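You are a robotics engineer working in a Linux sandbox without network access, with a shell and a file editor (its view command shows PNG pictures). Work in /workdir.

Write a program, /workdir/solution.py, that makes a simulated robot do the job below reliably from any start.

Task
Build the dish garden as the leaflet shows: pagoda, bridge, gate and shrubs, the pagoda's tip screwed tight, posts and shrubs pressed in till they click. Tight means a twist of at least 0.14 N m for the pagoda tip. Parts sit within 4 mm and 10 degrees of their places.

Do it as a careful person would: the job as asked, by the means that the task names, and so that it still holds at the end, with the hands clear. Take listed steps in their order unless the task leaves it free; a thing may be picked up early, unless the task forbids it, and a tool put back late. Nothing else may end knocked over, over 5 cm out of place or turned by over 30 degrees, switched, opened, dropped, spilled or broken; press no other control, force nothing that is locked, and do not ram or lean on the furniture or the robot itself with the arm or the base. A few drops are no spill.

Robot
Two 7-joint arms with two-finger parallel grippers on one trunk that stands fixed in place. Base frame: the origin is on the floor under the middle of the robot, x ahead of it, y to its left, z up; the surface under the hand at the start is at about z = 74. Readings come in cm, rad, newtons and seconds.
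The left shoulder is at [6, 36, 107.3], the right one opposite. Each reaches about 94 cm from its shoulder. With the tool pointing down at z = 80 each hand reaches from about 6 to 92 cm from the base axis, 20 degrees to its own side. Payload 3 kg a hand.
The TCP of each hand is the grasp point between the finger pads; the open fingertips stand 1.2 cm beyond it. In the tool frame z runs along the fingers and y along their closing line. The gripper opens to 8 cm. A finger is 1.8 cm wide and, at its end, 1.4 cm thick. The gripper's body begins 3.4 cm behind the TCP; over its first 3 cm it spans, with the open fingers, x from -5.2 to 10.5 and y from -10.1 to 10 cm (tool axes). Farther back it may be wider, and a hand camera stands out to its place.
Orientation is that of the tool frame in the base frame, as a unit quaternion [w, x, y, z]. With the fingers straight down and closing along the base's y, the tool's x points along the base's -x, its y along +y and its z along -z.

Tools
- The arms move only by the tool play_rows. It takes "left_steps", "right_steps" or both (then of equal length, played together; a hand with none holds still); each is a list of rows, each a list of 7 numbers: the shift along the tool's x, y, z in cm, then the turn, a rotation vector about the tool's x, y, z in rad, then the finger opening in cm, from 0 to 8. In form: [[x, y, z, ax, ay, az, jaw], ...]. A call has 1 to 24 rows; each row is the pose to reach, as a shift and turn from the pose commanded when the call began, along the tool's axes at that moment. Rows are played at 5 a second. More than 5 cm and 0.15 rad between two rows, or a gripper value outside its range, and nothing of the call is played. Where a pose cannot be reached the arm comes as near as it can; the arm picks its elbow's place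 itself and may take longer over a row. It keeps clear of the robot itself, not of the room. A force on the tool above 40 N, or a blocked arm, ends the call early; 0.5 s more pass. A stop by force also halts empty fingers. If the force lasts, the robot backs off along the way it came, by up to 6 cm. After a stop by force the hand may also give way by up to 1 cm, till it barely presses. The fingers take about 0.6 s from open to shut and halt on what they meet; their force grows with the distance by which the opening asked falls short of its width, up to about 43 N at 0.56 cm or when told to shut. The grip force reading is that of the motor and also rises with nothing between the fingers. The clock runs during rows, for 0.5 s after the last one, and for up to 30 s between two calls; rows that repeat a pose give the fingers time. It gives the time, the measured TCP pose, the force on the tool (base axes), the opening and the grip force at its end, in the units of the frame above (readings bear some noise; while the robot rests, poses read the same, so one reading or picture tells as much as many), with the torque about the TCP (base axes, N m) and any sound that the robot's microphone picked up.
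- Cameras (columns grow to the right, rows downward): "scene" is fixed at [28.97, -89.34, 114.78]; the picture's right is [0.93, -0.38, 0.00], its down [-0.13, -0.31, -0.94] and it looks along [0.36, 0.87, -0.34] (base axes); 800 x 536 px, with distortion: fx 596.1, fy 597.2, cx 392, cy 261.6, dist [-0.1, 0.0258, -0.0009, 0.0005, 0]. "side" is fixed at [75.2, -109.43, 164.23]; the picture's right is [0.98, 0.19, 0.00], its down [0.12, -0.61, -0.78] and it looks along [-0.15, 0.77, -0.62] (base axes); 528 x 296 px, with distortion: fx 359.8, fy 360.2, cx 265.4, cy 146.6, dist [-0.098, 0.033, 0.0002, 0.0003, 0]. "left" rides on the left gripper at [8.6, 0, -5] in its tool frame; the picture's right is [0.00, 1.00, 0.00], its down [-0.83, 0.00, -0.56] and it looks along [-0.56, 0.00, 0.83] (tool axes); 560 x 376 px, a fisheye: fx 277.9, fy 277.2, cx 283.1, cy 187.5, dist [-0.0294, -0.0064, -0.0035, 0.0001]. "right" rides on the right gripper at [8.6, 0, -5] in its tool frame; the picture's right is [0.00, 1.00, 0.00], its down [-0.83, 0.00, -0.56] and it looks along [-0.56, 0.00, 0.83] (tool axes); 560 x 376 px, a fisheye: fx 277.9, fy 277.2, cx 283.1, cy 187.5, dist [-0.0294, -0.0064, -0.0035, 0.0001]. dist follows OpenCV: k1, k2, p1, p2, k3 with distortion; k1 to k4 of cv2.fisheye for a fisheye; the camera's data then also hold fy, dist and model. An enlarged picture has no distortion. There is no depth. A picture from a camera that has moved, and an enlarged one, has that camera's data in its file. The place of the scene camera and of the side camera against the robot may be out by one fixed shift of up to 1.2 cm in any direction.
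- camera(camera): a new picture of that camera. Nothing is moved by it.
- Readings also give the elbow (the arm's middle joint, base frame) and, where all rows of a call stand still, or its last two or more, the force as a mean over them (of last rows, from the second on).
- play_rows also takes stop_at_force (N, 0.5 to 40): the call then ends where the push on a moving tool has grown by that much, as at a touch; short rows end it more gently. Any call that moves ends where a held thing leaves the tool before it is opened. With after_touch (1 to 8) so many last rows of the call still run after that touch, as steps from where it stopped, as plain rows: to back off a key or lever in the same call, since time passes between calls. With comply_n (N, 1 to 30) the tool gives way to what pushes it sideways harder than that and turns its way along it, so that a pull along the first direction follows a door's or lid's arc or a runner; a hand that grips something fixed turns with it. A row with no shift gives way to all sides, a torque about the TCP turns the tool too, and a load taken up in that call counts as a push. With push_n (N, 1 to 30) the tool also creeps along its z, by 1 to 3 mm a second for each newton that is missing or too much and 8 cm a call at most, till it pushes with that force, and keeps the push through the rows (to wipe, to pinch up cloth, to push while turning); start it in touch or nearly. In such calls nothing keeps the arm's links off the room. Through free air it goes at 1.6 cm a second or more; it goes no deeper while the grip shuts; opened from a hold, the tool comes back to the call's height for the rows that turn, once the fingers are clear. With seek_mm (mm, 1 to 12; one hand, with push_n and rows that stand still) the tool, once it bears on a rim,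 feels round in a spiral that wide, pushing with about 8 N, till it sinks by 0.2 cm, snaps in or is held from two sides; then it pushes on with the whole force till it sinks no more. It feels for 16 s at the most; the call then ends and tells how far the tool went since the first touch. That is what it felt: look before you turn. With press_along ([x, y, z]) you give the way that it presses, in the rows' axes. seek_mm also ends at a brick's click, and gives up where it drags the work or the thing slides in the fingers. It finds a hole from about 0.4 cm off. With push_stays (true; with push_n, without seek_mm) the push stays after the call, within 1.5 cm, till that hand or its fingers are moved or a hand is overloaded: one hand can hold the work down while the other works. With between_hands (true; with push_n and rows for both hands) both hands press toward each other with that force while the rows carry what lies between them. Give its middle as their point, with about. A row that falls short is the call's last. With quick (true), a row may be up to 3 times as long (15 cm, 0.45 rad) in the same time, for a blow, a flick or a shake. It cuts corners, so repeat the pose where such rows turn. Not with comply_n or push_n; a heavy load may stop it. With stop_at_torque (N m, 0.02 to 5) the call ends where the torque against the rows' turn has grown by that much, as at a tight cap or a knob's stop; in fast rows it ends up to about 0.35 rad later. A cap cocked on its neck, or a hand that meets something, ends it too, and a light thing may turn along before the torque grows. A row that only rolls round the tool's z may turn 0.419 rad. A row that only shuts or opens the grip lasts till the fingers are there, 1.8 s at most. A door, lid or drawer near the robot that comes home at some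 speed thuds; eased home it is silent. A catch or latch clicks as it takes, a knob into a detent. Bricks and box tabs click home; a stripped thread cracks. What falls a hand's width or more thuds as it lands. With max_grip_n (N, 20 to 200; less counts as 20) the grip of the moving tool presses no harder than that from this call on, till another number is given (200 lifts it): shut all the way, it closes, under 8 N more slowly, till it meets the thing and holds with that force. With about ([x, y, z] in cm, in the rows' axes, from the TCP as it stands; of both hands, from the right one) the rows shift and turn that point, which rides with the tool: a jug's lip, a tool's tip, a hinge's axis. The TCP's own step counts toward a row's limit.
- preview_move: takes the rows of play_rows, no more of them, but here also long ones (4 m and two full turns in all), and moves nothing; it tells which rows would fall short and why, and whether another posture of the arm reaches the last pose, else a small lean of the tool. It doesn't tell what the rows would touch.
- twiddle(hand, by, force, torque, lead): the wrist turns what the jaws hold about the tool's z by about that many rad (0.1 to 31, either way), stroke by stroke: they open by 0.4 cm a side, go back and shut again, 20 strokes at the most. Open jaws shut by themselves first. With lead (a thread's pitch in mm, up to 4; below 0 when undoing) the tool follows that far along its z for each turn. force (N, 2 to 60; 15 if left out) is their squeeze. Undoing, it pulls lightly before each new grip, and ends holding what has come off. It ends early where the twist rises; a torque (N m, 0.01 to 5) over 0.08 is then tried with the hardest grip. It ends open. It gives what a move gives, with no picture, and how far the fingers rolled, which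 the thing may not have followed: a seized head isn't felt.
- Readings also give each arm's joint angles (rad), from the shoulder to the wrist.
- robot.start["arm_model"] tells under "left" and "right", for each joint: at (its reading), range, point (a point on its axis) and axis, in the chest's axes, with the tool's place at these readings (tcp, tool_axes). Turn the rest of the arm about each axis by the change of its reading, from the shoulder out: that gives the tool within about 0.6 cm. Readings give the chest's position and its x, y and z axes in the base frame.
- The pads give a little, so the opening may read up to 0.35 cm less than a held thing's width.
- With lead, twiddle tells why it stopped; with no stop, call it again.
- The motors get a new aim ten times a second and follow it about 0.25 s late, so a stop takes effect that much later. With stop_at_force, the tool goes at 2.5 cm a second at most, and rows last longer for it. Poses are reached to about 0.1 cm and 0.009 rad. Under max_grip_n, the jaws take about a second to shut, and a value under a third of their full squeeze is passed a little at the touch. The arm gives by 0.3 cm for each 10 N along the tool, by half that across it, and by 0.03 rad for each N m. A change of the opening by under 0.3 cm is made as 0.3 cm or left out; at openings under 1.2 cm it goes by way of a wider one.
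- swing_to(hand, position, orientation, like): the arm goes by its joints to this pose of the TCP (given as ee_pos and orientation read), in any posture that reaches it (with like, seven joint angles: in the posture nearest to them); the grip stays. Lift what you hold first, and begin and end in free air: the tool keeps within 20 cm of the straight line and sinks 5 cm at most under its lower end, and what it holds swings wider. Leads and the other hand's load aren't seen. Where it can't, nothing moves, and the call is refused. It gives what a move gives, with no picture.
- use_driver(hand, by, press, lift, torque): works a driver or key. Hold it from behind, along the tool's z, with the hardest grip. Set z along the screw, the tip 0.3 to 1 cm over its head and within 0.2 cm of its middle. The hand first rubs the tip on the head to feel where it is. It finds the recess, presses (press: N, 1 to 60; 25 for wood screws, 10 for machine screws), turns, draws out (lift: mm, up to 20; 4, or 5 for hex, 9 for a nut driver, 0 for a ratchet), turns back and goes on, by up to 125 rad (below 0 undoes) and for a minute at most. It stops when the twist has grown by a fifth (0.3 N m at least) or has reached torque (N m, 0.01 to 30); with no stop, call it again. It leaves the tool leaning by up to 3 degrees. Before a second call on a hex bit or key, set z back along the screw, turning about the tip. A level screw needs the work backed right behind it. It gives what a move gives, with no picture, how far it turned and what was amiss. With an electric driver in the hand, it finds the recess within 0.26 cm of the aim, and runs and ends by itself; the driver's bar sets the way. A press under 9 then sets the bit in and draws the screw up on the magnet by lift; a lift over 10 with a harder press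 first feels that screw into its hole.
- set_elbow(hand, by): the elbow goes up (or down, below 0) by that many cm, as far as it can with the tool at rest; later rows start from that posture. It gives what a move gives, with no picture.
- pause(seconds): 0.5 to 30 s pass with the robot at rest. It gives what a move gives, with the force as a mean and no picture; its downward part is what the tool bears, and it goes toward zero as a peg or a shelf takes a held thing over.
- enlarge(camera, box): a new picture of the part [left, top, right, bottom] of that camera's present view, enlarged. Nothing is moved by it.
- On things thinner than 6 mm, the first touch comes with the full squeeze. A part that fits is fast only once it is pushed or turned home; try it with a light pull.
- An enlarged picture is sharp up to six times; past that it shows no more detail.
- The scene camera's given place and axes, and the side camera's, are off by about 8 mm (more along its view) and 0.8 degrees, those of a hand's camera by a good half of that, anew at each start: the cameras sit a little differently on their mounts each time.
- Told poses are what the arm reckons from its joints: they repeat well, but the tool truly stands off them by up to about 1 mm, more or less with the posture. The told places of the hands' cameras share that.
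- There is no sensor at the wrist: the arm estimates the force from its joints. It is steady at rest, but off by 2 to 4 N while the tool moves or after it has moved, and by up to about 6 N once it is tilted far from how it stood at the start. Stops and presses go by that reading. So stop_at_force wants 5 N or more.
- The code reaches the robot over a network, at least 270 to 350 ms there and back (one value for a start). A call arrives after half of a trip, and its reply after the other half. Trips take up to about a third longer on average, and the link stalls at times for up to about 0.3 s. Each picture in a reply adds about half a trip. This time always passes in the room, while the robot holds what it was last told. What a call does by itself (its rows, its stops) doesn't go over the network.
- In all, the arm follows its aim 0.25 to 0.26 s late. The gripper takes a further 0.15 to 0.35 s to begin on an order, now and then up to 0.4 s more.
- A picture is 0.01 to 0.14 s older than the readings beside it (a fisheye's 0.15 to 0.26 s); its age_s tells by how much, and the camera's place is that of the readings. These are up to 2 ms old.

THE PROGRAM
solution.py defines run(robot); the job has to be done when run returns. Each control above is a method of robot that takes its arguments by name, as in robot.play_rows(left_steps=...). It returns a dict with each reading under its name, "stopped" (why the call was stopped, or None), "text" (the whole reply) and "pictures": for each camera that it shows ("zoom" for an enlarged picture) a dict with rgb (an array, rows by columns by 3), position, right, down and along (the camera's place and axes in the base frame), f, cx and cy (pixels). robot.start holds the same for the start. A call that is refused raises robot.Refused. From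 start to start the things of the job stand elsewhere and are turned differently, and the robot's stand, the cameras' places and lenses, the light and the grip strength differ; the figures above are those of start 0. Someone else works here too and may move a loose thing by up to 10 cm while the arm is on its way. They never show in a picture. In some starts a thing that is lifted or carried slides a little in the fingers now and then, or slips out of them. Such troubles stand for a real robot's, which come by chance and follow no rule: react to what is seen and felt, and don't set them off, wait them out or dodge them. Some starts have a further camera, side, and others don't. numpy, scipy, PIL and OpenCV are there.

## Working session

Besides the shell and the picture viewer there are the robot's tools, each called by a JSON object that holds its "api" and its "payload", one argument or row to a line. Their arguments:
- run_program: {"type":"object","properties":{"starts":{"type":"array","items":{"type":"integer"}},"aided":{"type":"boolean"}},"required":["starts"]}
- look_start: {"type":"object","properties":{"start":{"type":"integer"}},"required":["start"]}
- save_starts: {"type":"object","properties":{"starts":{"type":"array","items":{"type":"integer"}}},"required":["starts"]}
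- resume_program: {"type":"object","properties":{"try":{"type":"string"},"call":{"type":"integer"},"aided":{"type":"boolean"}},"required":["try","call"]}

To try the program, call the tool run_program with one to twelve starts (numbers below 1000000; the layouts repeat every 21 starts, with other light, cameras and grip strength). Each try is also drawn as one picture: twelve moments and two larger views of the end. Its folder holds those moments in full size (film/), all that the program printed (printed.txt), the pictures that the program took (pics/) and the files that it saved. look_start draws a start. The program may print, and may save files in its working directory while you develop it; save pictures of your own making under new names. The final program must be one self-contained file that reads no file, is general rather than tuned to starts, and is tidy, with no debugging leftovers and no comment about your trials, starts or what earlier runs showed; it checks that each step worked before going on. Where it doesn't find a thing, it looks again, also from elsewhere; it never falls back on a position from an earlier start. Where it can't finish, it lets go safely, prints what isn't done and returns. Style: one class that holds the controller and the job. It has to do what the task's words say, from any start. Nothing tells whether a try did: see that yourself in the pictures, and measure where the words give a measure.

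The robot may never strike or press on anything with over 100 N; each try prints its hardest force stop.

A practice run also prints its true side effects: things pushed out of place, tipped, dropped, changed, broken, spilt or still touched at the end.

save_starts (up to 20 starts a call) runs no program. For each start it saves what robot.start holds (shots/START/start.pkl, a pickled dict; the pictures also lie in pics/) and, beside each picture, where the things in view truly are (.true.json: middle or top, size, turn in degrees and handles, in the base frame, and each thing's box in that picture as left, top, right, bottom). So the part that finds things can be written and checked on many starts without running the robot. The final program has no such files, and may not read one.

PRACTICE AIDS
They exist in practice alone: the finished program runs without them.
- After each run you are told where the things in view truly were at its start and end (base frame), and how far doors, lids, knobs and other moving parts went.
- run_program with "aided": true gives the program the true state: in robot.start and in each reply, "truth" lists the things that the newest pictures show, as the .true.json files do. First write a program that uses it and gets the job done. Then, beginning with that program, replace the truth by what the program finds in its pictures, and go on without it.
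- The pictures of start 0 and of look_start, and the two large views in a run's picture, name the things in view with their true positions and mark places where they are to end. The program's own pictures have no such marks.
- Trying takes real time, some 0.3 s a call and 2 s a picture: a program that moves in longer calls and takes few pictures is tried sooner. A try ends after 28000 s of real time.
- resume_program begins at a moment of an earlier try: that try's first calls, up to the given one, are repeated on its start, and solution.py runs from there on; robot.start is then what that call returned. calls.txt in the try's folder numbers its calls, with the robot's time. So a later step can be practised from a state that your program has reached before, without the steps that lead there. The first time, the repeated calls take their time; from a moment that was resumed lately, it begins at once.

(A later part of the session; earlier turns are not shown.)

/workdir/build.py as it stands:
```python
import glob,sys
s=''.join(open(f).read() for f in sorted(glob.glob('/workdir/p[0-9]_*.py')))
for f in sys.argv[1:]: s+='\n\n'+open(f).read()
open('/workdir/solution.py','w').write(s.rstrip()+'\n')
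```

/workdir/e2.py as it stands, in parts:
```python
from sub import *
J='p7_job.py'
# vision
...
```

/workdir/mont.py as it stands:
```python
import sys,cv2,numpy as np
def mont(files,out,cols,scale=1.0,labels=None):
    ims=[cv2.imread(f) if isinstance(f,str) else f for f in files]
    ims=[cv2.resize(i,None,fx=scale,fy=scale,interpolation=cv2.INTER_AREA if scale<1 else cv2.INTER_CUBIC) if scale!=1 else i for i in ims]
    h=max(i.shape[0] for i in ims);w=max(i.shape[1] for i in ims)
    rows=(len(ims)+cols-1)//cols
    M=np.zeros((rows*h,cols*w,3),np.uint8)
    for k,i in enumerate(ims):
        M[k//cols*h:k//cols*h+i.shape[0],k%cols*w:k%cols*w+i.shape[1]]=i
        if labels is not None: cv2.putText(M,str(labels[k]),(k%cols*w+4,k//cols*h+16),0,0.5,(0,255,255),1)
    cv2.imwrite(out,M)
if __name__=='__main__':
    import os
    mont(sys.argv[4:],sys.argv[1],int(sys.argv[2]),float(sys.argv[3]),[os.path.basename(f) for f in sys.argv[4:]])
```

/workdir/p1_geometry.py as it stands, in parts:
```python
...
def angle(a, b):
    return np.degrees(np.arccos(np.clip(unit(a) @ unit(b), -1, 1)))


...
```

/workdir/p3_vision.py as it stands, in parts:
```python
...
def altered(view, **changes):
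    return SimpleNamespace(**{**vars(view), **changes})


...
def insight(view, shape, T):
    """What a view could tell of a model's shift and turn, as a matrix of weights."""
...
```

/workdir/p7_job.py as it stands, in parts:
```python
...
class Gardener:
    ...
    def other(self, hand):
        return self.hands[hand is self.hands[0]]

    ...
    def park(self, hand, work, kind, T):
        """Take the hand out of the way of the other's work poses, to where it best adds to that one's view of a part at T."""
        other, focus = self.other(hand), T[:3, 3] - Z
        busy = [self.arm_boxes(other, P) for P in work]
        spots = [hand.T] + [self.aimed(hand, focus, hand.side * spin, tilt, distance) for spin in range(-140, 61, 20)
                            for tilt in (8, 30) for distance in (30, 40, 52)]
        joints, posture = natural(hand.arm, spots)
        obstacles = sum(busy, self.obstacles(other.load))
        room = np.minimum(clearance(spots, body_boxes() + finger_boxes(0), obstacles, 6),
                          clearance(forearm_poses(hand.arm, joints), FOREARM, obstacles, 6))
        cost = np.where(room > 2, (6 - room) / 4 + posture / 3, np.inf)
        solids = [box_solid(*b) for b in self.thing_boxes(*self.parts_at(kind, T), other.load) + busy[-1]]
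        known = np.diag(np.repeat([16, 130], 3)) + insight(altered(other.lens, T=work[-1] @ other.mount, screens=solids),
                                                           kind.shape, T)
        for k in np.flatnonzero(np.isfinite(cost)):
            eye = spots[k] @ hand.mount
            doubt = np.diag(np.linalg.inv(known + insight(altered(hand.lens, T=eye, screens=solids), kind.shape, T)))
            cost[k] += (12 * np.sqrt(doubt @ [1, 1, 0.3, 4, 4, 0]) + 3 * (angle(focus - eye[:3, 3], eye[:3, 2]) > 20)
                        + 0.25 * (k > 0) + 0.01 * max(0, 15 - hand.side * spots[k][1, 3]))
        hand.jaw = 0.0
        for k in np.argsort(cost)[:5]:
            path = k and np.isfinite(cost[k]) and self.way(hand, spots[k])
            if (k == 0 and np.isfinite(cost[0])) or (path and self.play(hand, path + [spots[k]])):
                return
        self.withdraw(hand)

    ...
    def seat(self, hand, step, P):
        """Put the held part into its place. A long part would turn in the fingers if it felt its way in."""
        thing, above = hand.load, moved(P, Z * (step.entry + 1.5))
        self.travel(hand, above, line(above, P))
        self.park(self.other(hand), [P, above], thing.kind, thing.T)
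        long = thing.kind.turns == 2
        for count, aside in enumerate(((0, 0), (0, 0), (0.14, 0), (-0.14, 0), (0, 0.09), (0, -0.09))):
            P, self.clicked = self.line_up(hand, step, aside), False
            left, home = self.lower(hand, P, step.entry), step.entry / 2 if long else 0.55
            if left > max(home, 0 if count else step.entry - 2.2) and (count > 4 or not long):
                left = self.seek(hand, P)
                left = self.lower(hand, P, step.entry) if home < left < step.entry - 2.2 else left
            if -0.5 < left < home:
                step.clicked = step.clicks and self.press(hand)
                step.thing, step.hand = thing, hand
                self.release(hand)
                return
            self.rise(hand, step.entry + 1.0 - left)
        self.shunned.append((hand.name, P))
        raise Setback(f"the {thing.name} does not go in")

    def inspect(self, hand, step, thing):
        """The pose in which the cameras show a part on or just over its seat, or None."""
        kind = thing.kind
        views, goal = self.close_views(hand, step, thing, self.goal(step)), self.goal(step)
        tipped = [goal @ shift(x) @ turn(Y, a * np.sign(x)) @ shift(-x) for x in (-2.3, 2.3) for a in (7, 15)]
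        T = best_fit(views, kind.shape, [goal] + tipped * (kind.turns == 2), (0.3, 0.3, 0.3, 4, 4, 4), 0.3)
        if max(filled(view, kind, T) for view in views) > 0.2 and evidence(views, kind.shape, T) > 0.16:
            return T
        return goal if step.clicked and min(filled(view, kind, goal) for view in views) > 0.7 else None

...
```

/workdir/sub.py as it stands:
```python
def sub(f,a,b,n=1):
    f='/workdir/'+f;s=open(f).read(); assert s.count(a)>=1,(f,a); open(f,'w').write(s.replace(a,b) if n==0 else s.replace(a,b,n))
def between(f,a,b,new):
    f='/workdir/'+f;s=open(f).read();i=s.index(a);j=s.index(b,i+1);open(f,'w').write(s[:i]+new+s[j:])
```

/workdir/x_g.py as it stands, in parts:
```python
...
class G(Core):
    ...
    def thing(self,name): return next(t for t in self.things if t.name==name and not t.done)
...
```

```bash
cd /workdir && cat p4_arm.py p5_kinds.py
```

```text
# ------------------------------------------------------------------------------------- arms

def make_arm(data, chest):
    points, axes = carry(chest, data["point"]), unit(data["axis"]) @ chest[:3, :3].T
    tool = chest @ frame(data["tcp"], data["tool_axes"])
    cross = np.array([np.cross(np.eye(3), a) for a in axes])
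    low, high = np.array(data["range"]).T
    return SimpleNamespace(points=points, axes=axes, cross=cross, tool=tool, at=np.array(data["at"]),
                           low=low, high=high, shoulder=points[0], sign=np.sign(axes[0, 2]))


def forward(arm, joints):
    """For rows of joint angles: the tool's poses, the joints' axes and a point on each axis."""
    R, p = np.tile(np.eye(3), (len(joints), 1, 1)), np.zeros((len(joints), 3))
    axes, points = [], []
    for k, change in enumerate((joints - arm.at).T[:, :, None, None]):
        axes.append(R @ arm.axes[k])
        points.append(R @ arm.points[k] + p)
        R = R @ (np.eye(3) + np.sin(change) * arm.cross[k] + (1 - np.cos(change)) * (arm.cross[k] @ arm.cross[k]))
        p = points[-1] - R @ arm.points[k]
    T = np.tile(np.eye(4), (len(joints), 1, 1))
    T[:, :3, :3], T[:, :3, 3] = R @ arm.tool[:3, :3], R @ arm.tool[:3, 3] + p
    return T, np.stack(axes, 1), np.stack(points, 1)


def solve(arm, targets, joints, rounds, rest=None):
    """Damped least squares from the given joints. Returns them and how far each pose is missed (cm)."""
    for count in range(rounds + 1):
        T, axes, points = forward(arm, joints)
        error = np.c_[(targets[:, :3, 3] - T[:, :3, 3]) / 100,
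                      Rotation.from_matrix(targets[:, :3, :3] @ T[:, :3, :3].transpose(0, 2, 1)).as_rotvec()]
        if count == rounds:
            return joints, np.linalg.norm(error * np.repeat([100, 30], 3), axis=1)
        pull = 0 * joints if rest is None or count > rounds - 6 else 0.3 * (rest - joints) * [0, 0, 1, 0, 0.5, 0, 0]
        Jt = np.concatenate([np.cross(axes, T[:, None, :3, 3] - points) / 100, axes], 2)
        J = Jt.transpose(0, 2, 1)
        error = error - (J @ pull[..., None])[..., 0]
        step = pull + (Jt @ np.linalg.solve(J @ Jt + 2e-4 * np.eye(6), error[..., None]))[..., 0]
        step /= np.maximum(1, np.abs(step).max(1, keepdims=True) / 0.35)
        joints = np.clip(joints + step, arm.low, arm.high)
        joints[:, 3] = np.maximum(joints[:, 3], 0.5)


def bearing(arm, point):
    return np.degrees(np.arctan2(point[1] - arm.shoulder[1], point[0] - arm.shoulder[0]))


def lean_and_spin(arm, T):
    """A tool pose as a lean away from straight down and a spin that lies within the wrist's range."""
    lean = swing(-Z, T[:3, 2])
    middle = bearing(arm, T[:3, 3]) + 45 * arm.sign
    return rotvec_of(lean), middle + (yaw_of(inv(lean) @ T @ inv(DOWN)) - middle + 180) % 360 - 180


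def awkwardness(arm, joints, miss):
    """A cost for each posture; inf where it misses its pose or comes near a joint's end."""
    room = np.minimum(joints - arm.low, arm.high - joints)[:, [0, 1, 2, 4, 5, 6]].min(1)
    cost = (2 * np.maximum(0, 0.45 - joints[:, 5]) * (1 + 4 * np.abs(joints[:, 4])) + 0.5 * joints[:, 4] ** 2
            + 2 * np.maximum(0, 0.85 - joints[:, 3]) + 4 * np.maximum(0, 0.35 - room) + 0.5 * joints[:, 2] ** 4)
    return np.where((miss < 0.1) & (room > 0.06) & (np.abs(joints[:, 4]) < 1.9), cost, np.inf)


def natural(arm, targets):
    """The elbow-up posture for each tool pose, and its awkwardness."""
    targets = np.array(targets)
    heading = np.radians([bearing(arm, T[:3, 3]) for T in targets])
    spin = np.radians([lean_and_spin(arm, T)[1] for T in targets])
    rest = np.tile([0, 0.5, 0, 1.8, 0, 0.9, 0], (len(targets), 1))
    rest[:, 0], rest[:, 6] = arm.sign * heading, arm.sign * (heading - spin)
    joints, miss = solve(arm, targets, np.clip(rest, arm.low, arm.high), 22, rest)
    return joints, awkwardness(arm, joints, miss)


def follow(arm, joints, path):
    """The postures that the arm takes along a path of rows, and their awkwardness."""
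    postures, misses = [np.array([joints])], []
    for T in path:
        posture, miss = solve(arm, T[None], postures[-1], 3)
        postures.append(posture)
        misses.append(miss)
    postures = np.concatenate(postures[1:])
    return postures, awkwardness(arm, postures, np.concatenate(misses))


def line(start, end, step=4.0):
    count = int(np.ceil(max(gap(start, end) / step, twist(start, end) / 7, 1e-6)))
    return [blend(start, end, (k + 1) / count) for k in range(count)]


def route(arm, start, end, ease=1.0):
    """Poses from start to end, with the wrist spinning the way round that its range allows.

    With ease under 1 the tool is upright midway, and leans only over that share of the way at each end.
    """
    (lean_a, spin_a), (lean_b, spin_b) = lean_and_spin(arm, start), lean_and_spin(arm, end)
    if twist(start, end) < 25:
        spin_b = spin_a + (spin_b - spin_a + 180) % 360 - 180
    leaning = np.linalg.norm(lean_b - lean_a) if ease == 1 else max(map(np.linalg.norm, (lean_a, lean_b))) / ease
    count = int(np.ceil(max(gap(start, end) / 4, (leaning + abs(np.radians(spin_b - spin_a))) / 0.13, 1e-6)))
    return [pose(start[:3, 3] + (end[:3, 3] - start[:3, 3]) * s,
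                 lean_a * max(0, 1 - s / ease) + lean_b * max(0, 1 - (1 - s) / ease))
            @ turn(Z, spin_a + (spin_b - spin_a) * s) @ DOWN for s in np.arange(1, count + 1) / count]


def tool_at(point, spin=0.0, tilt=0.0):
    """A tool pose; with tilt above zero the fingers lean away from the camera, which comes down."""
    return flat(*point, spin) @ turn(Y, -tilt) @ DOWN


# -------------------------------------------------------------------------------- clearance
# A box is a pose, three half sizes and a margin that is added all round.

def box(width, depth, low, high, x=0.0, y=0.0, margin=0.0):
    return shift(x, y, (low + high) / 2), np.array([width, depth, high - low]) / 2, margin


def boxes_at(T, boxes):
    return [(T @ B, half, margin) for B, half, margin in boxes]


def box_solid(B, half, margin=0.0):
    return place_solid(B, np.c_[np.r_[np.eye(3), -np.eye(3)], np.tile(half + margin, 2)])


def finger_boxes(jaw):
    return [part for side in (-1, 1) for part in (
        box(1.3, 1.25, -1.4, 0.85, y=side * (jaw / 2 + 0.72), margin=0.25),
        box(1.6, 2.2, -3.5, -1.8, y=side * (jaw / 2 + 1.3), margin=0.25))]


def body_boxes():
    """The palm, its motor box, the camera on its stalk, and the wrist."""
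    camera = shift(9.1, 0, -8.0) @ turn(Y, 45)
    return [box(3.6, 19.3, -6.0, -3.9, margin=0.5), box(5.2, 19.1, -11.5, -6.2, margin=0.7),
            box(2.2, 6.0, -9.2, -5.3, x=-4.1, margin=0.3), *boxes_at(camera, [box(3.1, 3.1, -1.55, 1.55, margin=0.2)]),
            box(5.0, 1.0, -11.0, -9.6, x=5.0, margin=0.4), box(5.0, 3.0, -15.0, -12.0, x=5.0, margin=1.5),
            box(0.0, 0.0, -25.0, -14.0, margin=5.0)]


FOREARM = [box(0.0, 12.0, -34.0, 0.0, margin=5.8)]


def forearm_poses(arm, joints):
    _, axes, points = forward(arm, joints)
    along, across = arm.sign * axes[:, 4], axes[:, 5]
    T = np.tile(np.eye(4), (len(joints), 1, 1))
    T[:, :3] = np.stack([np.cross(across, along), across, along, points[:, 4]], 2)
    return T


def clearance(poses, boxes, obstacles, far=3.0):
    """For each pose, the smallest gap (up to far) between the boxes that ride on it and the obstacles."""
    own, half, margin = (np.array(v) for v in zip(*boxes))
    other, other_half, other_margin = (np.array(v) for v in zip(*obstacles))
    own = np.asarray(poses)[:, None] @ own
    centres = np.einsum("mij,nkmi->nkmj", other[:, :3, :3], own[:, :, None, :3, 3] - other[:, :3, 3])
    distance = np.linalg.norm(np.maximum(np.abs(centres) - other_half, 0), axis=3)
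    n, k, m = np.nonzero(distance < (np.linalg.norm(half, axis=1) + margin + far)[:, None] + other_margin)
    turned = own[n, k, :3, :3].transpose(0, 2, 1) @ other[m, :3, :3]
    crossed = np.cross(turned[:, :, None], np.eye(3)).reshape(-1, 9, 3)
    nearest = centres[n, k, m] - np.clip(centres[n, k, m], -other_half[m], other_half[m])
    axes = unit(np.concatenate([np.tile(np.eye(3), (len(n), 1, 1)), turned, crossed, nearest[:, None]], 1))
    gaps = (np.abs(axes @ centres[n, k, m, :, None]) - np.abs(axes) @ other_half[m, :, None]
            - np.abs(axes @ turned.transpose(0, 2, 1)) @ half[k, :, None]).max((1, 2), initial=-far)
    out = np.full(len(own), float(far))
    np.minimum.at(out, n, gaps - margin[k] - other_margin[m])
    return out


# ------------------------------------------------------------------------------------ parts

def make_kind(shapes, colours, boxes, turns, holds=(), rests=(), rough=(), step=0.1, squeeze=25):
    """What is known of a kind of part.

    colours: one for each solid; turns: its symmetry about z;
    rests: the turns in which it can lie, the first being the one in which it is laid down;
    holds: where the jaws can take it, each as a closing axis, a width and a point.
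    """
    corners = [np.unique([end for edge in edges for end in edge[:2]], axis=0)
               for edges, solids in [*shapes, *rough] if solids]
    shape, hull = model(shapes, step, rough), np.concatenate(corners)
    paint = list(zip(itertools.cycle(colours.split()), corners))
    colour = max((np.ptp(points, axis=0).prod(), c) for c, points in paint if c != "stone" or not holds)[1]
    grid = np.stack(np.meshgrid(*np.linspace(hull.min(0) + 0.15, hull.max(0) - 0.15, 13).T), -1).reshape(-1, 3)
    core = grid[np.any([(grid @ s[:, :3].T < s[:, 3] - 0.06).all(1) for s in shape.solids], 0)]
    return SimpleNamespace(shape=shape, hull=hull, core=core, paint=paint, colour=colour, boxes=boxes, turns=turns,
                           round=turns > 4, holds=holds, rests=rests, squeeze=squeeze, proof=0.6 if turns > 4 else 0.72,
                           radius=shape.radius, leafy=bool(rough))


UPRIGHT, ON_SIDE, ON_FLANK, UPSIDE_DOWN = np.eye(4), turn(Y, 90), turn(X, 90), turn(Y, 180)


def storey_kind(width, height):
    return make_kind(storey_shapes(width, 0, height), "red", [box(width, width, 0, height)], 4,
                     [(Y, width, Z * 1.3), (Y, width, Z * 0.5), (Z, height, Z * height / 2)],
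                     [UPRIGHT, ON_SIDE, UPSIDE_DOWN])


def roof_kind(width, ridge, height):
    return make_kind(roof_shapes(width, ridge, height), "dark", [box(width, width, 0, 0.9), box(ridge, ridge, 0, height)],
                     4, [(Y, width, Z * 1.0), (Z, height, Z * height / 2)], [UPRIGHT, ON_SIDE, UPSIDE_DOWN])


def shrub_kind(colour):
    holds = [(Y, 4.0, Z * 3.1), (Y, 1.2, Z * 0.2), *((turn(X, a)[:3, 1], 4.0, Z * 3.1) for a in (30, -30))]
    return make_kind(shrub_shapes(), "brass dark " + colour,
                     [box(0, 0, 3.1, 3.1, margin=1.9), box(0, 0, -0.7, 1.5, margin=0.5)], 24, holds,
                     [ON_SIDE, turn(Y, 101), turn(Y, 112), UPSIDE_DOWN], crown_shapes())


KINDS = {
    "plinth": make_kind(plinth_shapes(), "stone red", [box(4.8, 4.8, 0, 1.4), box(3.6, 3.6, 1.4, 3.4)], 4,
                        [(Y, 3.6, Z * 3.5), (Y, 4.8, Z * 0.7), (Z, 3.4, Z * 1.7)],
                        [UPRIGHT, turn(Y, 106.7), ON_SIDE, UPSIDE_DOWN]),
    "large roof": roof_kind(5.8, 3.6, 2.1),
    "large storey": storey_kind(3.1, 1.8),
    "medium roof": roof_kind(4.7, 2.8, 1.9),
    "small storey": storey_kind(2.3, 1.6),
    "small roof": roof_kind(3.6, 2.0, 1.7),
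    "tip": make_kind(tip_shapes(), "brass", [box(2.0, 2.0, 0, 1.3), box(1.2, 1.2, 1.3, 3.6)], 12,
                     [(Y, 2.1, Z * 1.3), (Y, 2.1, Z * 1.6)], [ON_SIDE, UPRIGHT, turn(Y, 104)]),
    "deck": make_kind(deck_shapes(), "wood", [box(10, 5, 0, 1.5), box(6, 5, 0, 2.4)], 2,
                      [(Y, 5.0, (x, 0, 1.6)) for x in (0, 2, -2)] + [(Z, 2.3, (x, 0, 1.2)) for x in (1.5, -1.5)],
                      [UPRIGHT, ON_FLANK, UPSIDE_DOWN]),
    "railing": make_kind(railing_shapes(), "red", [box(8.1, 0.5, 1.6, 4.0), box(4.6, 0.5, 0, 1.6)], 2,
                         [(Y, 0.5, (x, 0, 3.2)) for x in (0, 1.8, -1.8)] + [(Z, 4.1, (x, 0, 2.0)) for x in (1.2, -1.2)],
                         [ON_FLANK, UPRIGHT]),
    "red shrub": shrub_kind("crimson"),
    "green shrub": shrub_kind("leaf"),
    "post": make_kind(post_shapes(), "brass dark red brass", [box(1.5, 1.5, 0, 6.63), box(0.6, 0.6, -1.2, 7.73)], 24,
                      [(Y, 1.5, Z * 4.9), (Y, 1.5, Z * 5.8), (Y, 1.5, Z * 1.6)], [ON_SIDE], squeeze=200),
    "lintel": make_kind(lintel_shapes(), "dark", [box(10.4, 2.0, 0, 1.4)], 2,
                        [(axis, width, (x, 0, 0.7)) for axis, width in ((Y, 2.0), (Z, 1.4)) for x in (0, 2.2, -2.2)],
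                        [UPRIGHT, ON_FLANK]),
}
RACK_PLACES = ([("railing", shift(x, -0.65, 2.0)) for x in (5.5, -5.5)]
               + [("post", shift(x, -7.65, 1.95)) for x in (2, -4)])
DISH = make_kind(dish_shapes(), "stone",
                 [box(30, 20, 0, LAWN), box(0.74, 0.74, LAWN, 15.34, *ROD), box(0.5, 0.5, 15, ROD_TOP, *ROD),
                  *(box(0.6, 20, 0, 3.56, x) for x in (-14.6, 14.6)), *(box(30, 0.6, 0, 3.56, y=y) for y in (-9.6, 9.6)),
                  *(box(1.9, 6.15, LAWN, LAWN + 0.65, BRIDGE[0] + x, BRIDGE[1]) for x in (-4.65, 4.65))], 1, step=0.2)
DISH.paint = [("lawn", oblong(28.6, 18.6, LAWN)), ("pond", oblong(4.0, 11.0, LAWN + 0.01, -1.0, -3.7))]
LAWN_BORDER = model([drawn(oblong(28.5, 18.5, LAWN + 0.15))], 0.4)
RACK = make_kind(rack_shapes(), "wood", [box(21.05, 20.4, 0, 1.95), *(box(4.6, 1.3, 0, 3.0, x, -0.65) for x in (5.5, -5.5))],
                 1, step=0.4)
RACK.paint += [(colour, carry(T, points)) for name, T in RACK_PLACES for colour, points in KINDS[name].paint
               if colour == "red"]
LEAFLET = make_kind(leaflet_shapes(), "stone", boxes_at(LEAFLET_FACE, [box(42.2, 30.2, -0.3, 0, y=15.1, margin=0.2)])
                    + [box(42.2, 10, 0, 12, y=13), box(300, 10, 0, 80, y=24)], 1, step=0.8)
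TILTS = (0, 15, -15, 28, -28, 37, -42, -48, -53)


def leaflet_steps():
    """Each step: the part, its seat in the dish's frame, and from how far above it is threaded on."""
    stack = (("plinth", 3.3), ("large roof", 6.7), ("large storey", 8.8), ("medium roof", 10.6),
             ("small storey", 12.5), ("small roof", 14.1), ("tip", 16.0))
    steps = [(name, shift(*ROD, z), ROD_TOP - z) for name, z in stack]
    steps.append(("deck", shift(*BRIDGE, LAWN), 0.65))
    steps += [("railing", shift(BRIDGE[0], BRIDGE[1] + y, LAWN + 0.9), 1.5) for y in (1.7, -1.7)]
    steps += [(name, shift(*spot, LAWN - 0.05), 1.2)
              for name, spot in zip(("red shrub", "green shrub", "green shrub"), SHRUB_SOCKETS)]
    steps += [("post", shift(*spot, LAWN - 0.05), 1.2) for spot in POST_SOCKETS]
    steps.append(("lintel", flat(*np.mean(POST_SOCKETS, 0), LAWN + 6.58, 90), 1.1))
    return [SimpleNamespace(name=name, seat=seat, entry=entry, thing=None, hand=None, done=False, tries=0,
                            tried_seat=False, clicks=name.endswith(("shrub", "post")), clicked=False) for name, seat, entry in steps]


def alike(kind, T):
    """The poses that look the same as T."""
    return [T @ turn(Z, a) for a in range(0, 360, 360 // kind.turns)]


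def nearest_alike(kind, T, near):
    """The pose that looks the same as T and is turned most like near."""
    if kind.round:
        return pose(T[:3, 3]) @ swing(near[:3, 2], T[:3, 2]) @ pose(-near[:3, 3]) @ near
    return min(alike(kind, T), key=lambda A: twist(A, near))


def unrolled(kind, T):
    """For a round part that is not upright, the like pose whose y axis is level."""
    if not kind.round or abs(T[2, 2]) > 0.95:
        return T
    return flat(*T[:3, 3], np.degrees(np.arctan2(T[1, 2], T[0, 2]))) @ turn(Y, angle(Z, T[:3, 2]))


def lowest(kind, T):
    return carry(T, kind.hull)[:, 2].min()


def centre(kind, T):
    return carry(T, kind.shape.middle)


def resting(kind, rest):
    """The part as it lies in the given way, with its middle over the origin."""
    return pose(-np.r_[centre(kind, rest)[:2], lowest(kind, rest)]) @ rest


def fingertip_drop(P, width):
    """How far the open fingertips reach below the TCP."""
    return np.abs(P[2, :3]) @ (0.9, width / 2 + 2.1, 0) - 1.2 * min(P[2, 2], 0)


def grips_across(kind, T, floor, closing, width, point, cost, firm):
    """Grips that close along one line on a part at T, from both sides and with every tilt."""
    grips = []
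    for side, tilt in itertools.product((-1, 1), TILTS):
        P = pose(point)
        across = unit(np.cross(side * closing, -Z))
        P[:3, :3] = np.c_[across, side * closing, np.cross(across, side * closing)] @ turn(Y, -tilt)[:3, :3]
        P[2, 3] = max(P[2, 3], floor + 0.1 + fingertip_drop(P, width))
        grips.append(SimpleNamespace(pose=inv(T) @ P, width=width, cost=cost + 0.005 * abs(tilt), firm=firm))
    poses = [grip.pose for grip in grips]
    fingers = clearance(poses, finger_boxes(width + 0.5), kind.boxes, 0.2) + (not firm) * 0.3
    return [g for g, a, b in zip(grips, fingers, clearance(poses, body_boxes(), kind.boxes, 0.3)) if a > 0 and b > 0.1]


def firm_grips(kind, T, floor):
    """The ways in which the jaws can take a part at T by its holds, as tool poses in the part's frame."""
    upright = abs(T[2, 2]) > 0.95
    spins = [turn(Z, a) for a in range(0, 180, 360 // kind.turns)] if upright or not kind.round else [UPRIGHT]
    grips = []
    for (index, (axis, width, point)), spin in itertools.product(enumerate(kind.holds), spins):
        closing = (T @ spin)[:3, :3] @ axis
        if abs(closing[2]) < 0.45 and (axis[2] < 1 or spin is spins[0]):
            grips += grips_across(kind, T, floor, closing, width, carry(T @ spin, point), 0.15 * min(index, 2), True)
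    return grips


def rough_grips(kind, T, floor):
    """Pinches across the middle of a part from any side; they serve to move it to a better place."""
    middle, grips = carry(T, kind.core.mean(0)), []
    body = carry(T, np.r_[kind.core, kind.hull]) - middle
    for azimuth in range(0, 180, 15):
        closing, sideways = turn(Z, azimuth)[:2, :3]
        span = body[np.abs(body @ sideways) < 1.0] @ closing
        if np.ptp(span) < 6.9:
            point = middle + closing * (span.max() + span.min()) / 2
            grips += grips_across(kind, T, floor, closing, round(np.ptp(span) + 0.3, 1), point, 3 + np.ptp(span) / 2, False)
    return grips


def set_down_poses(kind, grip):
    """The tool poses that lay a held part down at the origin, and whether it will then lie as it should.

    It may lean a little and tip into place.
    """
    poses = []
    for R in alike(kind, resting(kind, kind.rests[0])):
        P = R @ grip.pose
        tilt = np.degrees(np.arctan2(-P[2, 0], -P[2, 2]))
        if abs(P[2, 1]) < 0.14 and -78 < tilt < 62 and all(angle(P[:3, 2], other[:3, 2]) > 8 for other in poses):
            poses.append(P @ turn(Y, np.clip(tilt - np.clip(tilt, -45, 32), -25, 25)))
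    return [moved(P, -Z * min(lowest(kind, P @ inv(grip.pose)), P[2, 3] - fingertip_drop(P, grip.width) - 0.1))
            for P in poses[:2] or [tool_at((0, 0, 0), 0, tilt) for tilt in (0, -30)]], bool(poses)


def meeting_poses(give, take, spots):
    """Poses of a part in mid-air in which its grips give and take come from the left and the right."""
    T = swing(give[:3, 2] - take[:3, 2], -Y) @ pose(-(give + take)[:3, 3] / 2)
    return [flat(*spot, yaw) @ turn(Y, roll) @ T for spot in spots for yaw in (0, 25, -25) for roll in range(0, 360, 24)]
```

```bash
cd /workdir && grep -n "def insight" -A22 p3_vision.py; cat t19.py t20.py; cat x_log.py
```

```text
150:def insight(view, shape, T):
151-    """What a view could tell of a model's shift and turn, as a matrix of weights."""
152-    seen = outline(view, shape, T)
153-    toward = seen.points - view.T[:3, 3]
154-    normal = unit(np.cross(shape.along[seen.index] @ T[:3, :3].T, toward))
155-    worth = np.where(seen.rim, 85, 40) * (shape.slack[seen.index] == 0) / np.linalg.norm(toward, axis=1)
156-    J = np.c_[normal, np.cross(seen.points - T[:3, 3], normal)] * worth[:, None]
157-    return J.T @ J
158-
159-
160-def edge_maps(view, blur):
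161-    """Edge strength for eight directions, widened so that a coarse search finds it."""
162-    image = cv2.GaussianBlur(view.smooth, (0, 0), max(0.4 * blur, 0.5))
163-    gx, gy = (cv2.Sobel(image, cv2.CV_32F, *d) / 8 for d in ((1, 0), (0, 1)))
164-    norm = EDGE_GAIN * max(0.5 * blur, 1) / np.sqrt(cv2.blur(image.mean(2), (9, 9)) + 10)
165-    maps = np.array([np.linalg.norm(gx * np.cos(a) + gy * np.sin(a), axis=2) * norm
166-                     for a in np.arange(8, dtype=np.float32) * np.float32(np.pi / 8)])
167-    maps = np.maximum(maps - 0.8 * np.roll(maps, 4, 0), 0)
168-    return np.array([cv2.GaussianBlur(m / (m + 1.5), (0, 0), max(0.5 * blur, 0.5)) for m in maps])
169-
170-
171-def search(view, shape, guesses, radius, keep=3):
172-    """Slide each guessed pose over the picture, level and within radius, and keep the best few."""
from off import *
class Fake(Gardener):
    def play(self,hand,poses,*a,**k):
        if len(poses): hand.T=poses[-1];hand.joints=natural(hand.arm,[hand.T])[0][0]
        return True
for f in sys.argv[1:]:
    r,n=f.split('@');f=[x for x in sorted(glob.glob('runs/%s/s*_adv.pk'%r)) if int(x.split('/s')[-1][:4])<=int(n)][-1]
    g=load(f);g.__class__=Fake;s=next(s for s in g.steps if not s.done);h=next(h for h in g.hands if h.load);t=h.load;p=g.plan(t,s);o=g.other(h)
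    above=moved(p.T,Z*(s.entry+1.5));h.T=above;h.joints=natural(h.arm,[above])[0][0];t.T=above@h.grasp;old=o.T;t0=time.time();g.park(o,[p.T,above],t.kind,t.T)
    d=lambda T:unit(t.T[:3,3]-(T@o.mount)[:3,3])
    print(t.name,h.name,tl(p.T),'own',unit(t.T[:3,3]-(above@h.mount)[:3,3]),'old',d(old),'new',d(o.T),o.T[:3,3],tl(o.T),'%.1fs'%(time.time()-t0))
from off import *
r,n=sys.argv[1].split('@');f=[x for x in sorted(glob.glob('runs/%s/s*_adv.pk'%r)) if int(x.split('/s')[-1][:4])<=int(n)][-1]
self=g=load(f);s=next(s for s in g.steps if not s.done);h=next(h for h in g.hands if h.load);t=h.load;p=g.plan(t,s);hand=g.other(h)
above=moved(p.T,Z*(s.entry+1.5));h.T=above;T=t.T=above@h.grasp;work=[p.T,above];kind=t.kind
other, focus = self.other(hand), T[:3, 3] - Z
busy = [self.arm_boxes(other, P) for P in work]
O=[(spin,tilt,d) for spin in range(-140, 61, 20) for tilt in (8, 30) for d in (30, 40, 52)]
spots = [self.aimed(hand, focus, hand.side * a, b, c) for a,b,c in O]
joints, posture = natural(hand.arm, spots)
obstacles = sum(busy, self.obstacles(other.load))
room = np.minimum(clearance(spots, body_boxes() + finger_boxes(0), obstacles, 6),clearance(forearm_poses(hand.arm, joints), FOREARM, obstacles, 6))
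solids = [box_solid(*b) for b in self.thing_boxes(other.load) + busy[-1]]
known = np.diag(np.repeat([16, 130], 3)) + insight(altered(other.lens, T=work[-1] @ other.mount, screens=solids),kind.shape, T)
print('alone',np.sqrt(np.diag(np.linalg.inv(known))))
for k,o in enumerate(O):
    if room[k]>2 and np.isfinite(posture[k]) and o[2]==40:
        doubt = np.diag(np.linalg.inv(known + insight(altered(hand.lens, T=spots[k] @ hand.mount, screens=solids), kind.shape, T)))
        print(o,'room %.1f post %.1f'%(room[k],posture[k]),np.sqrt(doubt)[:5],'%.2f'%(12*np.sqrt(doubt @ [1, 1, 0.3, 4, 4, 0])))
import sys,pickle,time,traceback,copy,os
np.set_printoptions(suppress=True,precision=2,linewidth=220)
_fit,_identify,_refine,_calibrate=fit,identify,refine,calibrate
G=None
_txt=open('text.txt','w');_out=print;_log=open('log.txt','w')
def print(*a):
    _out(*a,file=_log);_log.flush()
    if str(a[0]).startswith(('Trying','Not done','The dish','END','Trace')): _out(*a)
def rv(T): return np.degrees(rotvec_of(T))
def slim(v):
    d={k:x for k,x in vars(v).items() if k not in('rgb','smooth','chart')};d['png']=cv2.imencode('.png',v.rgb)[1];return d
def keep(tag,views,**meta):
    pickle.dump(dict(views=[slim(v) for v in views],**meta),open('k%04d_%s.pk'%(G.n,tag.replace(' ','_')),'wb'))
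def kname(kind): return next((n for n,k in KINDS.items() if k is kind),'?')
def identify(view,uv,kind,floors,fallen,trust=0.):
    m,T=_identify(view,uv,kind,floors,fallen,trust)
    if trust: print('    reident',kname(kind),'%.2f'%m,*(() if T is None else (centre(kind,T),'tilt %.0f'%angle(T[:3,2],Z))));return m,T
    if m>.45: print('    ident #%d'%G.n,kname(kind),'%.2f'%m,centre(kind,T),'tilt %.0f'%angle(T[:3,2],Z))
    if getattr(G,'idn',0)!=G.n or m>G.idm: G.idn,G.idm=G.n,m;keep('id',[view],T=T,kind=kname(kind),uv=uv,merit=m)
    return m,T
def refine(view,kind,T,trust=0.):
    if sys._getframe(1).f_code.co_name=='identify': return _refine(view,kind,T,trust)
    m,P=_refine(view,kind,T,trust);print('    confirm #%d'%G.n,kname(kind),'%.2f'%m,'d',centre(kind,P)-centre(kind,T),'%.1f'%twist(P,T));keep('conf',[view],T=P,T0=T,kind=kname(kind));return m,P
def calibrate(views,S,shape,T):
    D,E=_calibrate(views,S,shape,T);s=np.mean(np.concatenate([find_edges(v,shape,D,.04).found for v in views]));print('calib',len(views),'share %.2f'%s,D[:3,3],'%.2f'%yaw_of(D),[np.r_[e[:3,3],rv(e)] for e in E]);keep('cal',views,T=D,kind='dish');return D,E
class Logged(Gardener):
    def __init__(self,robot):
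        global G;G=self;self.n=0;self.truth={};self.all=[];self.t0=time.time();super().__init__(robot)
    def call(self,control,**a):
        self.n+=1;r=super().call(control,**a)
        _txt.write('#%d %s %s\n%s\n'%(self.n,control,{k:v for k,v in a.items() if 'steps' not in k},r['text']));_txt.flush()
        for t in r.get('truth',[]):
            c=np.array(t['centre']);L=self.truth.setdefault(t['name'],[])
            if any(h.load and h.load.name.split()[-1]==t['name'].split()[-1] and np.linalg.norm(centre(h.load.kind,h.load.T)-c)<3 for h in self.hands): continue
            if not any(np.linalg.norm(c-o)<.19 for o in L):
                if self.n>25: print('    TRUTH #%d'%self.n,t['name'],c,t['yaw'],t['tilt'])
                L.append(c)
        if control not in('camera','enlarge'):
            h=a.get('hand') or ('left' if 'left_steps' in a else 'right')
            if (r['stopped'] and 'changed by as much' not in r['stopped']) or r.get('heard') or control!='play_rows':
                print('      #%d'%self.n,h[0],np.array(r[h+'_ee_pos']),'F',np.array(r[h+'_force']),'w',r[h+'_gripper_width'],'|',(r['stopped'] or '').split('): ')[-1].replace('the force on the tool changed by as much as was','stop')[:48].split(' asked')[0],'|',r.get('heard') or '',*[l for l in r['text'].split('\n') if 'went since' in l or 'rolled' in l])
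        return r
    def view_of(self,camera,picture,skip):
        v=super().view_of(camera,picture,skip);v.n=self.n;return v
    def play(self,hand,poses,jaw=None,**o):
        ok=super().play(hand,poses,jaw,**o)
        if not ok and not self.reply['stopped'] and 'seek_mm' not in o: print('      LAG #%d'%self.n,hand.name,hand.T[:3,3],'%.2f %.1f'%(gap(hand.T,poses[-1]),twist(hand.T,poses[-1])),hand.joints)
        return ok
    def unwind(self,hand): print('    UNWIND',hand.name,hand.T[:3,3],hand.joints);super().unwind(hand)
    def survey(self):
        super().survey();f=lambda T:None if T is None else np.r_[T[:2,3],yaw_of(T)]
        print('survey t',self.reply['t'],'dish',f(self.dish),'rack',f(self.rack),'leaflet',f(self.leaflet),'wall',self.wall)
    def find_parts(self):
        super().find_parts();print('  find_parts #%d'%self.n,[(t.name,t.T is not None and round(t.sure,2)) for t in self.doubtful()]);self.dump('parts')
    def dump(self,tag):
        pickle.dump(dict(dish=self.dish,rack=self.rack,leaflet=self.leaflet,wall=self.wall,things=[(t.name,t.T,t.fell) for t in self.things],steps=[(next((i for i,t in enumerate(self.things) if t is s.thing),None),s.done) for s in self.steps],
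            hands=[dict(T=h.T,joints=h.joints,eye=h.eye,white=h.white,jaw=h.jaw,width=h.width,arm=h.arm,mount=h.mount,firm=h.firm,load=next((i for i,t in enumerate(self.things) if t is h.load),None),grasp=getattr(h,'grasp',None)) for h in self.hands]),open('s%04d_%s.pk'%(self.n,tag),'wb'))
    fails=0;laststep=None
    def advance(self,step):
        self.dump('adv')
        if step is not self.laststep: self.laststep=step;self.fails=0;self.advs=0
        self.advs+=1
        if self.fails>=5 or self.advs>16: raise RuntimeError('debug abort at '+step.name)
        try: super().advance(step)
        except Setback: self.fails+=1;raise
    def plan(self,thing,step):
        t0=time.time();p=super().plan(thing,step);held=any(h.load for h in self.hands)
        tl=lambda P:'%.0f/%.0f'%(np.degrees(np.arctan2(-P[2,0],-P[2,2])),np.degrees(np.arctan2(P[0,1],P[1,1])))
        print('  ' if held else '== #%d t%.0f '%(self.n,self.reply['t'])+step.name,'plan %.2f'%p.cost,*((p.hand.name,'w%.1f'%p.grip.width,tl(thing.T@p.grip.pose),p.then,tl(p.T),p.T[:3,3] if p.then!='seat' else '','' if p.grip.firm else 'ROUGH') if np.isfinite(p.cost) else ()),'%.1fs'%(time.time()-t0));return p
    def close_views(self,hand,step,thing,T):
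        global fit
        out=[]
        def spy(views,shape,B,*a):
            D,s=_fit(views,shape,B,*a);out.append('%s %.2f %s'%(views[0].name[0] if len(views)==1 else 'D',evidence(views,shape,D),(D@inv(B)@T-T)[:3,3]));return D,s
        fit=spy
        try: V=super().close_views(hand,step,thing,T)
        finally:
            fit=_fit;print('    reg',' | '.join(out),'ang %.0f'%angle(*[T[:3,3]-(h.T@h.mount)[:3,3] for h in self.hands]))
        self.V=V;self.B=self.base(step)[2];return V
    def measure_held(self,hand,views):
        T0=hand.load.T;g0=hand.grasp;s=super().measure_held(hand,views);k=hand.load.kind;R=hand.T[:3,:3]
        print('    held #%d'%self.n,s,*['%s %.2f'%(v.name[0],evidence([v],k.shape,hand.load.T)) for v in views],'w',hand.width,'d(tool)',(hand.load.T-T0)[:3,3]@R,rv(hand.grasp@inv(g0)));keep('held',views,T=hand.load.T,T0=T0,kind=hand.load.name,tool=hand.T,B=self.B if views is getattr(self,'V',0) else None);return s
    def lower(self,hand,P,entry):
        n=self.n;h=super().lower(hand,P,entry);print('    lower left %.2f'%h,(hand.T-P)[:2,3],'calls',self.n-n,'F',np.array(self.reply[hand.name+'_force']));return h
    def seek(self,hand,P):
        h=super().seek(hand,P);print('    seek left %.2f'%h,(hand.T-P)[:2,3]);return h
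    def press(self,hand):
        T=hand.T;n=self.n;ok=super().press(hand);print('    press',ok,'calls',self.n-n,(hand.T-T)[:3,3]);return ok
    def inspect(self,hand,step,thing):
        global best_fit
        bf=best_fit;got=[]
        def spy(*a): got.append(bf(*a));return got[-1]
        best_fit=spy
        try: R=super().inspect(hand,step,thing)
        finally: best_fit=bf
        T,goal,k=got[-1],self.goal(step),thing.kind
        print('    check #%d'%self.n,R is not None,'ev %.2f'%evidence(self.V,k.shape,T),'fill',*['%.2f'%filled(v,k,T) for v in self.V],centre(k,T)-centre(k,goal),'%.1f'%twist(T,nearest_alike(k,goal,T)));keep('check',self.V,T=T,T0=goal,kind=thing.name,B=self.B);return R
    def withdraw(self,hand):
        n=self.n;super().withdraw(hand);print('    withdraw',hand.name,self.n-n)
    def lose(self,thing,why,fell=False):
        print('    LOSE #%d'%self.n,thing.name,centre(thing.kind,thing.T));super().lose(thing,why,fell)
def run(robot):
    g=globals().get('Dropper',Logged)(robot)
    try: g.build()
    except RuntimeError as e: print('Trace',e)
    except Exception: print(traceback.format_exc()[-700:].join(['Trace ','']))
    print('END t',g.reply['t'],'calls',g.n,'real %.0f'%(time.time()-g.t0))
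```

```bash
cd /workdir && cat off.py | head -30; python3 build.py && python3 t20.py 036_start10@255
```

```text
from dev import *
import time
def start_of(n): return pickle.load(open('/workdir/shots/%d/start.pkl'%n,'rb'))
def load(f,n=0):
    d=pickle.load(open(f,'rb'));g=Gardener(SimpleNamespace(start=start_of(n)))
    g.dish,g.rack,g.leaflet,g.wall=d['dish'],d['rack'],d['leaflet'],d['wall']
    for t,(nm,T,fell) in zip(g.things,d['things']): t.T,t.fell,t.sure=T,fell,1.
    for s,(i,done) in zip(g.steps,d['steps']): s.thing=None if i is None else g.things[i];s.done=done;s.clicked=done
    for h,e in zip(g.hands,d['hands']):
        vars(h).update(e);h.load=None if e['load'] is None else g.things[e['load']]
    return g
def tl(P): return '%.0f/%.0f'%(np.degrees(np.arctan2(-P[2,0],-P[2,2])),np.degrees(np.arctan2(P[0,1],P[1,1])))
alone [0.119 0.115 0.207 0.034 0.03  0.011]
(-120, 8, 40) room 6.0 post 0.0 [0.1   0.095 0.11  0.03  0.024] 2.03
(-100, 8, 40) room 6.0 post 0.0 [0.063 0.101 0.14  0.031 0.016] 1.89
(-100, 30, 40) room 6.0 post 0.1 [0.057 0.09  0.097 0.028 0.015] 1.62
(-80, 8, 40) room 6.0 post 0.0 [0.063 0.101 0.144 0.031 0.016] 1.91
(-80, 30, 40) room 6.0 post 0.2 [0.056 0.092 0.103 0.029 0.015] 1.65
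(-60, 8, 40) room 6.0 post 0.0 [0.072 0.086 0.096 0.027 0.018] 1.68
(-60, 30, 40) room 6.0 post 0.4 [0.072 0.072 0.062 0.022 0.018] 1.45
(-40, 8, 40) room 5.2 post 0.0 [0.084 0.076 0.082 0.025 0.021] 1.66
(-40, 30, 40) room 6.0 post 2.9 [0.081 0.054 0.048 0.016 0.021] 1.37
(-20, 30, 40) room 6.0 post 2.8 [0.096 0.043 0.042 0.013 0.025] 1.45
(0, 30, 40) room 5.4 post 0.4 [0.108 0.053 0.05  0.017 0.027] 1.67
```

```bash
cd /workdir && python3 - <<'E'
from sub import *
sub('p3_vision.py','''    """What a view could tell of a model's shift and turn, as a matrix of weights."""''','''    """What a view could tell of a model's shift and turn in its own axes, as a matrix of weights."""''')
sub('p3_vision.py','''    J = np.c_[normal, np.cross(seen.points - T[:3, 3], normal)] * worth[:, None]
    return J.T @ J''','''    J = np.c_[normal @ T[:3, :3], np.cross(seen.points - T[:3, 3], normal) @ T[:3, :3]] * worth[:, None]
    return J.T @ J''')
sub('p7_job.py','''        known = np.diag(np.repeat([16, 130], 3)) + insight(altered(other.lens, T=work[-1] @ other.mount, screens=solids),
                                                           kind.shape, T)
''','''        known = np.diag([6, 400, 6, 9000, 60, 9000] if kind.long else [16, 16, 16, 130, 130, 130])
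        known = known + insight(altered(other.lens, T=work[-1] @ other.mount, screens=solids), kind.shape, T)
''')
sub('p7_job.py','''cost[k] += (12 * np.sqrt(doubt @ [1, 1, 0.3, 4, 4, 0]) + 3 * (angle(focus - eye[:3, 3], eye[:3, 2]) > 20)''','''cost[k] += ((12 + 12 * kind.long) * np.sqrt(doubt @ [1, 1, 0.3, 4, 4, 0])
                        + 3 * (angle(focus - eye[:3, 3], eye[:3, 2]) > 20)''')
sub('p7_job.py','''        long = thing.kind.turns == 2
''','''        long = thing.kind.long
''')
sub('p7_job.py','tipped * (kind.turns == 2)','tipped * kind.long')
sub('p5_kinds.py','''round=turns > 4, holds''','''round=turns > 4, long=turns == 2, holds''')
E
python3 build.py && python3 t19.py 036_start10@255 036_start9@274 036_start9@295 036_start5@270 036_start5@300 036_start8@260 2>&1 | tail
```

```text
railing left -27/-89 own [ 0.001  0.428 -0.904] old [-0.117  0.918 -0.378] new [ 0.854  0.31  -0.418] [ 36.08  -14.319 102.596] 30/-20 0.1s
railing left -13/-85 own [ 0.049  0.592 -0.804] old [-0.119  0.918 -0.379] new [ 0.853  0.311 -0.42 ] [ 34.445  -9.803 102.715] 30/-20 0.1s
railing left -15/-85 own [ 0.048  0.45  -0.892] old [ 0.853  0.311 -0.418] new [ 0.853  0.311 -0.418] [ 31.    -9.53 102.68] 30/-20 0.1s
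Traceback (most recent call last):
  File "/workdir/t19.py", line 8, in <module>
    g=load(f);g.__class__=Fake;s=next(s for s in g.steps if not s.done);h=next(h for h in g.hands if h.load);t=h.load;p=g.plan(t,s);o=g.other(h)
                                                                          ~~~~^^^^^^^^^^^^^^^^^^^^^^^^^^^^^^
StopIteration
```

```bash
cd /workdir && cat t10.py t11.py dev.py | head -80; for d in runs/*; do n=$(ls $d/s*_parts.pk 2>/dev/null | wc -l); [ $n -gt 0 ] && echo -n "$(basename $d):$n "; done
```

```text
from off import *
for f in ['runs/034_start1/s0370_adv.pk']+[sorted(glob.glob('runs/034_start%d/s*_adv.pk'%s))[-1] for s in (2,4)]+['runs/033_start0/s0102_adv.pk']:
    g=load(f);s=next(s for s in g.steps if not s.done)
    for t in g.loose(s.name):
        t0=time.time();p=g.plan(t,s);print(f[5:],t.name,t.T[:3,3],'tilt %.0f'%angle(t.T[:3,2],Z),'cost %.2f'%p.cost,*((p.hand.name,p.grip.width,p.grip.firm,tl(t.T@p.grip.pose),p.then,tl(p.T),p.T[:3,3]) if np.isfinite(p.cost) else ()),'%.1fs'%(time.time()-t0))
from off import *
rng=np.random.default_rng(int(sys.argv[1]))
for i,name in [(0,'plinth'),(1,'large roof'),(4,'small storey'),(5,'small roof'),(6,'tip'),(7,'deck'),(8,'railing'),(11,'green shrub'),(13,'post'),(15,'lintel')]:
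  for r,rest in enumerate(KINDS[name].rests):
    if r==0 and name not in('railing','post'): continue
    g=load('runs/034_start1/s0302_adv.pk');s=g.steps[i];t=s.thing or g.loose(name)[0]
    for q in g.steps[i:]:
        if q.thing and q.thing is not t: q.thing.T=None
        q.thing=None
    while 1:
        T=flat(rng.uniform(40,88),rng.uniform(-50,50),TABLE,rng.uniform(0,360))@resting(t.kind,rest)
        if clearance([T],t.kind.boxes,g.obstacles(t)[1:])[0]>1.5: break
    t.T=unrolled(t.kind,T);t0=time.time();p=g.plan(t,s)
    print('%-12s'%name,r,np.round(T[:2,3]),'cost %.2f'%p.cost,*((p.hand.name,p.grip.width,p.grip.firm,tl(t.T@p.grip.pose),p.then,np.round(p.T[:3,3]),'z',np.round(p.T[:3,2],1)) if np.isfinite(p.cost) else ()),*(('take w',p.take.width,np.round((p.T@inv(p.grip.pose)@p.take.pose)[:3,2],1)) if hasattr(p,'take') else ()),'%.1fs'%(time.time()-t0))
import pickle,glob,sys,os
for _f in sorted(glob.glob('/workdir/p[0-9]_*.py')): exec(compile(open(_f).read(),_f,'exec'))
from mont import mont
np.set_printoptions(suppress=True,linewidth=160,precision=3)
def lv(f,corr=np.eye(4)):
    z=pickle.load(open(f,'rb')); v=make_view(z,corr); v.z=z
    if 'pose' in z:
        v.tool=np.eye(4); v.tool[:3,3]=z['pose'][0]; v.tool[:3,:3]=z['pose'][1]
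    return v
def overlay(view,items,s=1.0,gain=1.0):
    im=np.clip(view.rgb[:,:,::-1]*float(gain),0,255).astype(np.uint8)
    im=cv2.resize(im,None,fx=s,fy=s,interpolation=cv2.INTER_CUBIC)
    for m,T in items:
        e=find_edges(view,m,T,0.04)
        for i,p in enumerate(e.uv):
            q=(p+0.5)*s-0.5
            cv2.circle(im,(int(q[0]*16),int(q[1]*16)),14,(0,255,0) if e.found[i]>0.5 else (255,0,255),-1,cv2.LINE_AA,4)
    return im
def ortho(view,T,xr,yr,s):
    xs=np.arange(xr[0],xr[1],1/s);ys=np.arange(yr[1],yr[0],-1/s);A,B=np.meshgrid(xs,ys)
    uv=project(view,carry(T,np.c_[A.ravel(),B.ravel(),0*A.ravel()])).reshape(*A.shape,2).astype(np.float32)
    return cv2.remap(np.ascontiguousarray(view.rgb[:,:,::-1]),uv,None,cv2.INTER_CUBIC)
def grid(im,xr,yr,s,st=1,gain=1):
    im=np.clip(im*float(gain),0,255).astype(np.uint8)
    for x in np.arange(np.ceil(xr[0]/st)*st,xr[1],st):
        u=int(round((x-xr[0])*s)); cv2.putText(im,'%g'%x,(u-6,im.shape[0]-4),0,0.4,(0,255,255),1)
        for y in np.arange(np.ceil(yr[0]/st)*st,yr[1],st):
            v=int(round((yr[1]-y)*s)); cv2.drawMarker(im,(u,v),(255,255,0),0,5,1)
            cv2.putText(im,'%g'%y,(0,v+4),0,0.4,(0,255,255),1)
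    return im
def shapefit(groups,build,par,free,step=0.15,reach=0.2,spread=(2,2,.3,1,1,20),vs=(0.04,0.05),eye=None,quiet=False):
    """groups: list of [views,T]; joint fit of shape params, poses, per view offsets, optional hand-eye (view.hand index)"""
    par=dict(par); nf=len(free); views=[v for g in groups for v in g[0]]; ne=0 if eye is None else 6*len(eye)
    n=nf+6*len(groups)+6*len(views)+ne
    rad=np.repeat([1,np.pi/180],3)
    prior=np.r_[np.full(nf,1/0.3**2),np.tile(1/(np.array(spread)*rad+1e-6)**2,len(groups)),np.tile(1/(np.repeat(vs,3)*rad)**2,len(views)),np.tile(1/(np.repeat([.4,.4],3)*rad)**2,ne//6)]
    tot=np.zeros(n)
    def pts(par,ref):
        out=[]
        for (e,_),(e0,_) in zip(build(**par),build(**ref)):
            for (a,b,*_),(a0,b0,*_) in zip(e,e0):
                c=max(1,int(np.linalg.norm(b0-a0)/step)); out+=[a+(b-a)*(i+.5)/c for i in range(c)]
        return np.array(out)
    for w in narrowing(reach)+[0.04]*2:
        m=model(build(**par),step); D=[(pts({**par,k:par[k]+1e-3},par)-m.points)/1e-3 for k in free]
        H=np.diag(prior);b=-prior*tot;tot[:nf]=0;b[:nf]=0;vi=0;fo=ex=0;mm=[]
        for gi,g in enumerate(groups):
            for v in g[0]:
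                T=g[1];s=find_edges(v,m,T,w);J=np.zeros((len(s.index),n))
                if len(s.index):
                    for k in range(nf): J[:,k]=(s.slope*(D[k][s.index]@T[:3,:3].T)).sum(1)
                    o=nf+6*gi;J[:,o:o+6]=np.c_[s.slope,np.cross(s.points-T[:3,3],s.slope)]
                    Jc=-np.c_[s.slope@v.T[:3,:3],np.cross(s.points-v.T[:3,3],s.slope)@v.T[:3,:3]]
                    o=nf+6*len(groups)+6*vi;J[:,o:o+6]=Jc
                    if ne: o=n-ne+6*v.hand;J[:,o:o+6]=Jc
                    H+=J.T@(J*s.weight[:,None]);b+=J.T@(s.weight*s.miss);fo+=s.found.sum();ex+=len(s.index);mm+=list(abs(s.miss))
                vi+=1
        d=np.linalg.solve(H,b);tot+=d
        for k in range(nf): par[free[k]]+=d[k]
        for gi,g in enumerate(groups):
            e=d[nf+6*gi:nf+6*gi+6];g[1]=pose(g[1][:3,3]+e[:3],e[3:])@pose(-g[1][:3,3])@g[1]
030_start0:1 031_start1:1 031_start2:1 031_start3:1 031_start4:1 031_start5:1 031_start6:1 032_start0:1 032_start1:3 032_start4:1 033_start0:1 033_start1:1 033_start4:23 034_start1:4 034_start2:2 034_start4:1 034_start6:6 035_start0:1 035_start1:5 035_start11:1 035_start2:7 035_start3:1 035_start4:3 035_start5:4 035_start7:1 036_start0:3 036_start1:6 036_start10:2 036_start12:1 036_start2:20 036_start5:3 036_start8:2 036_start9:3 
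```

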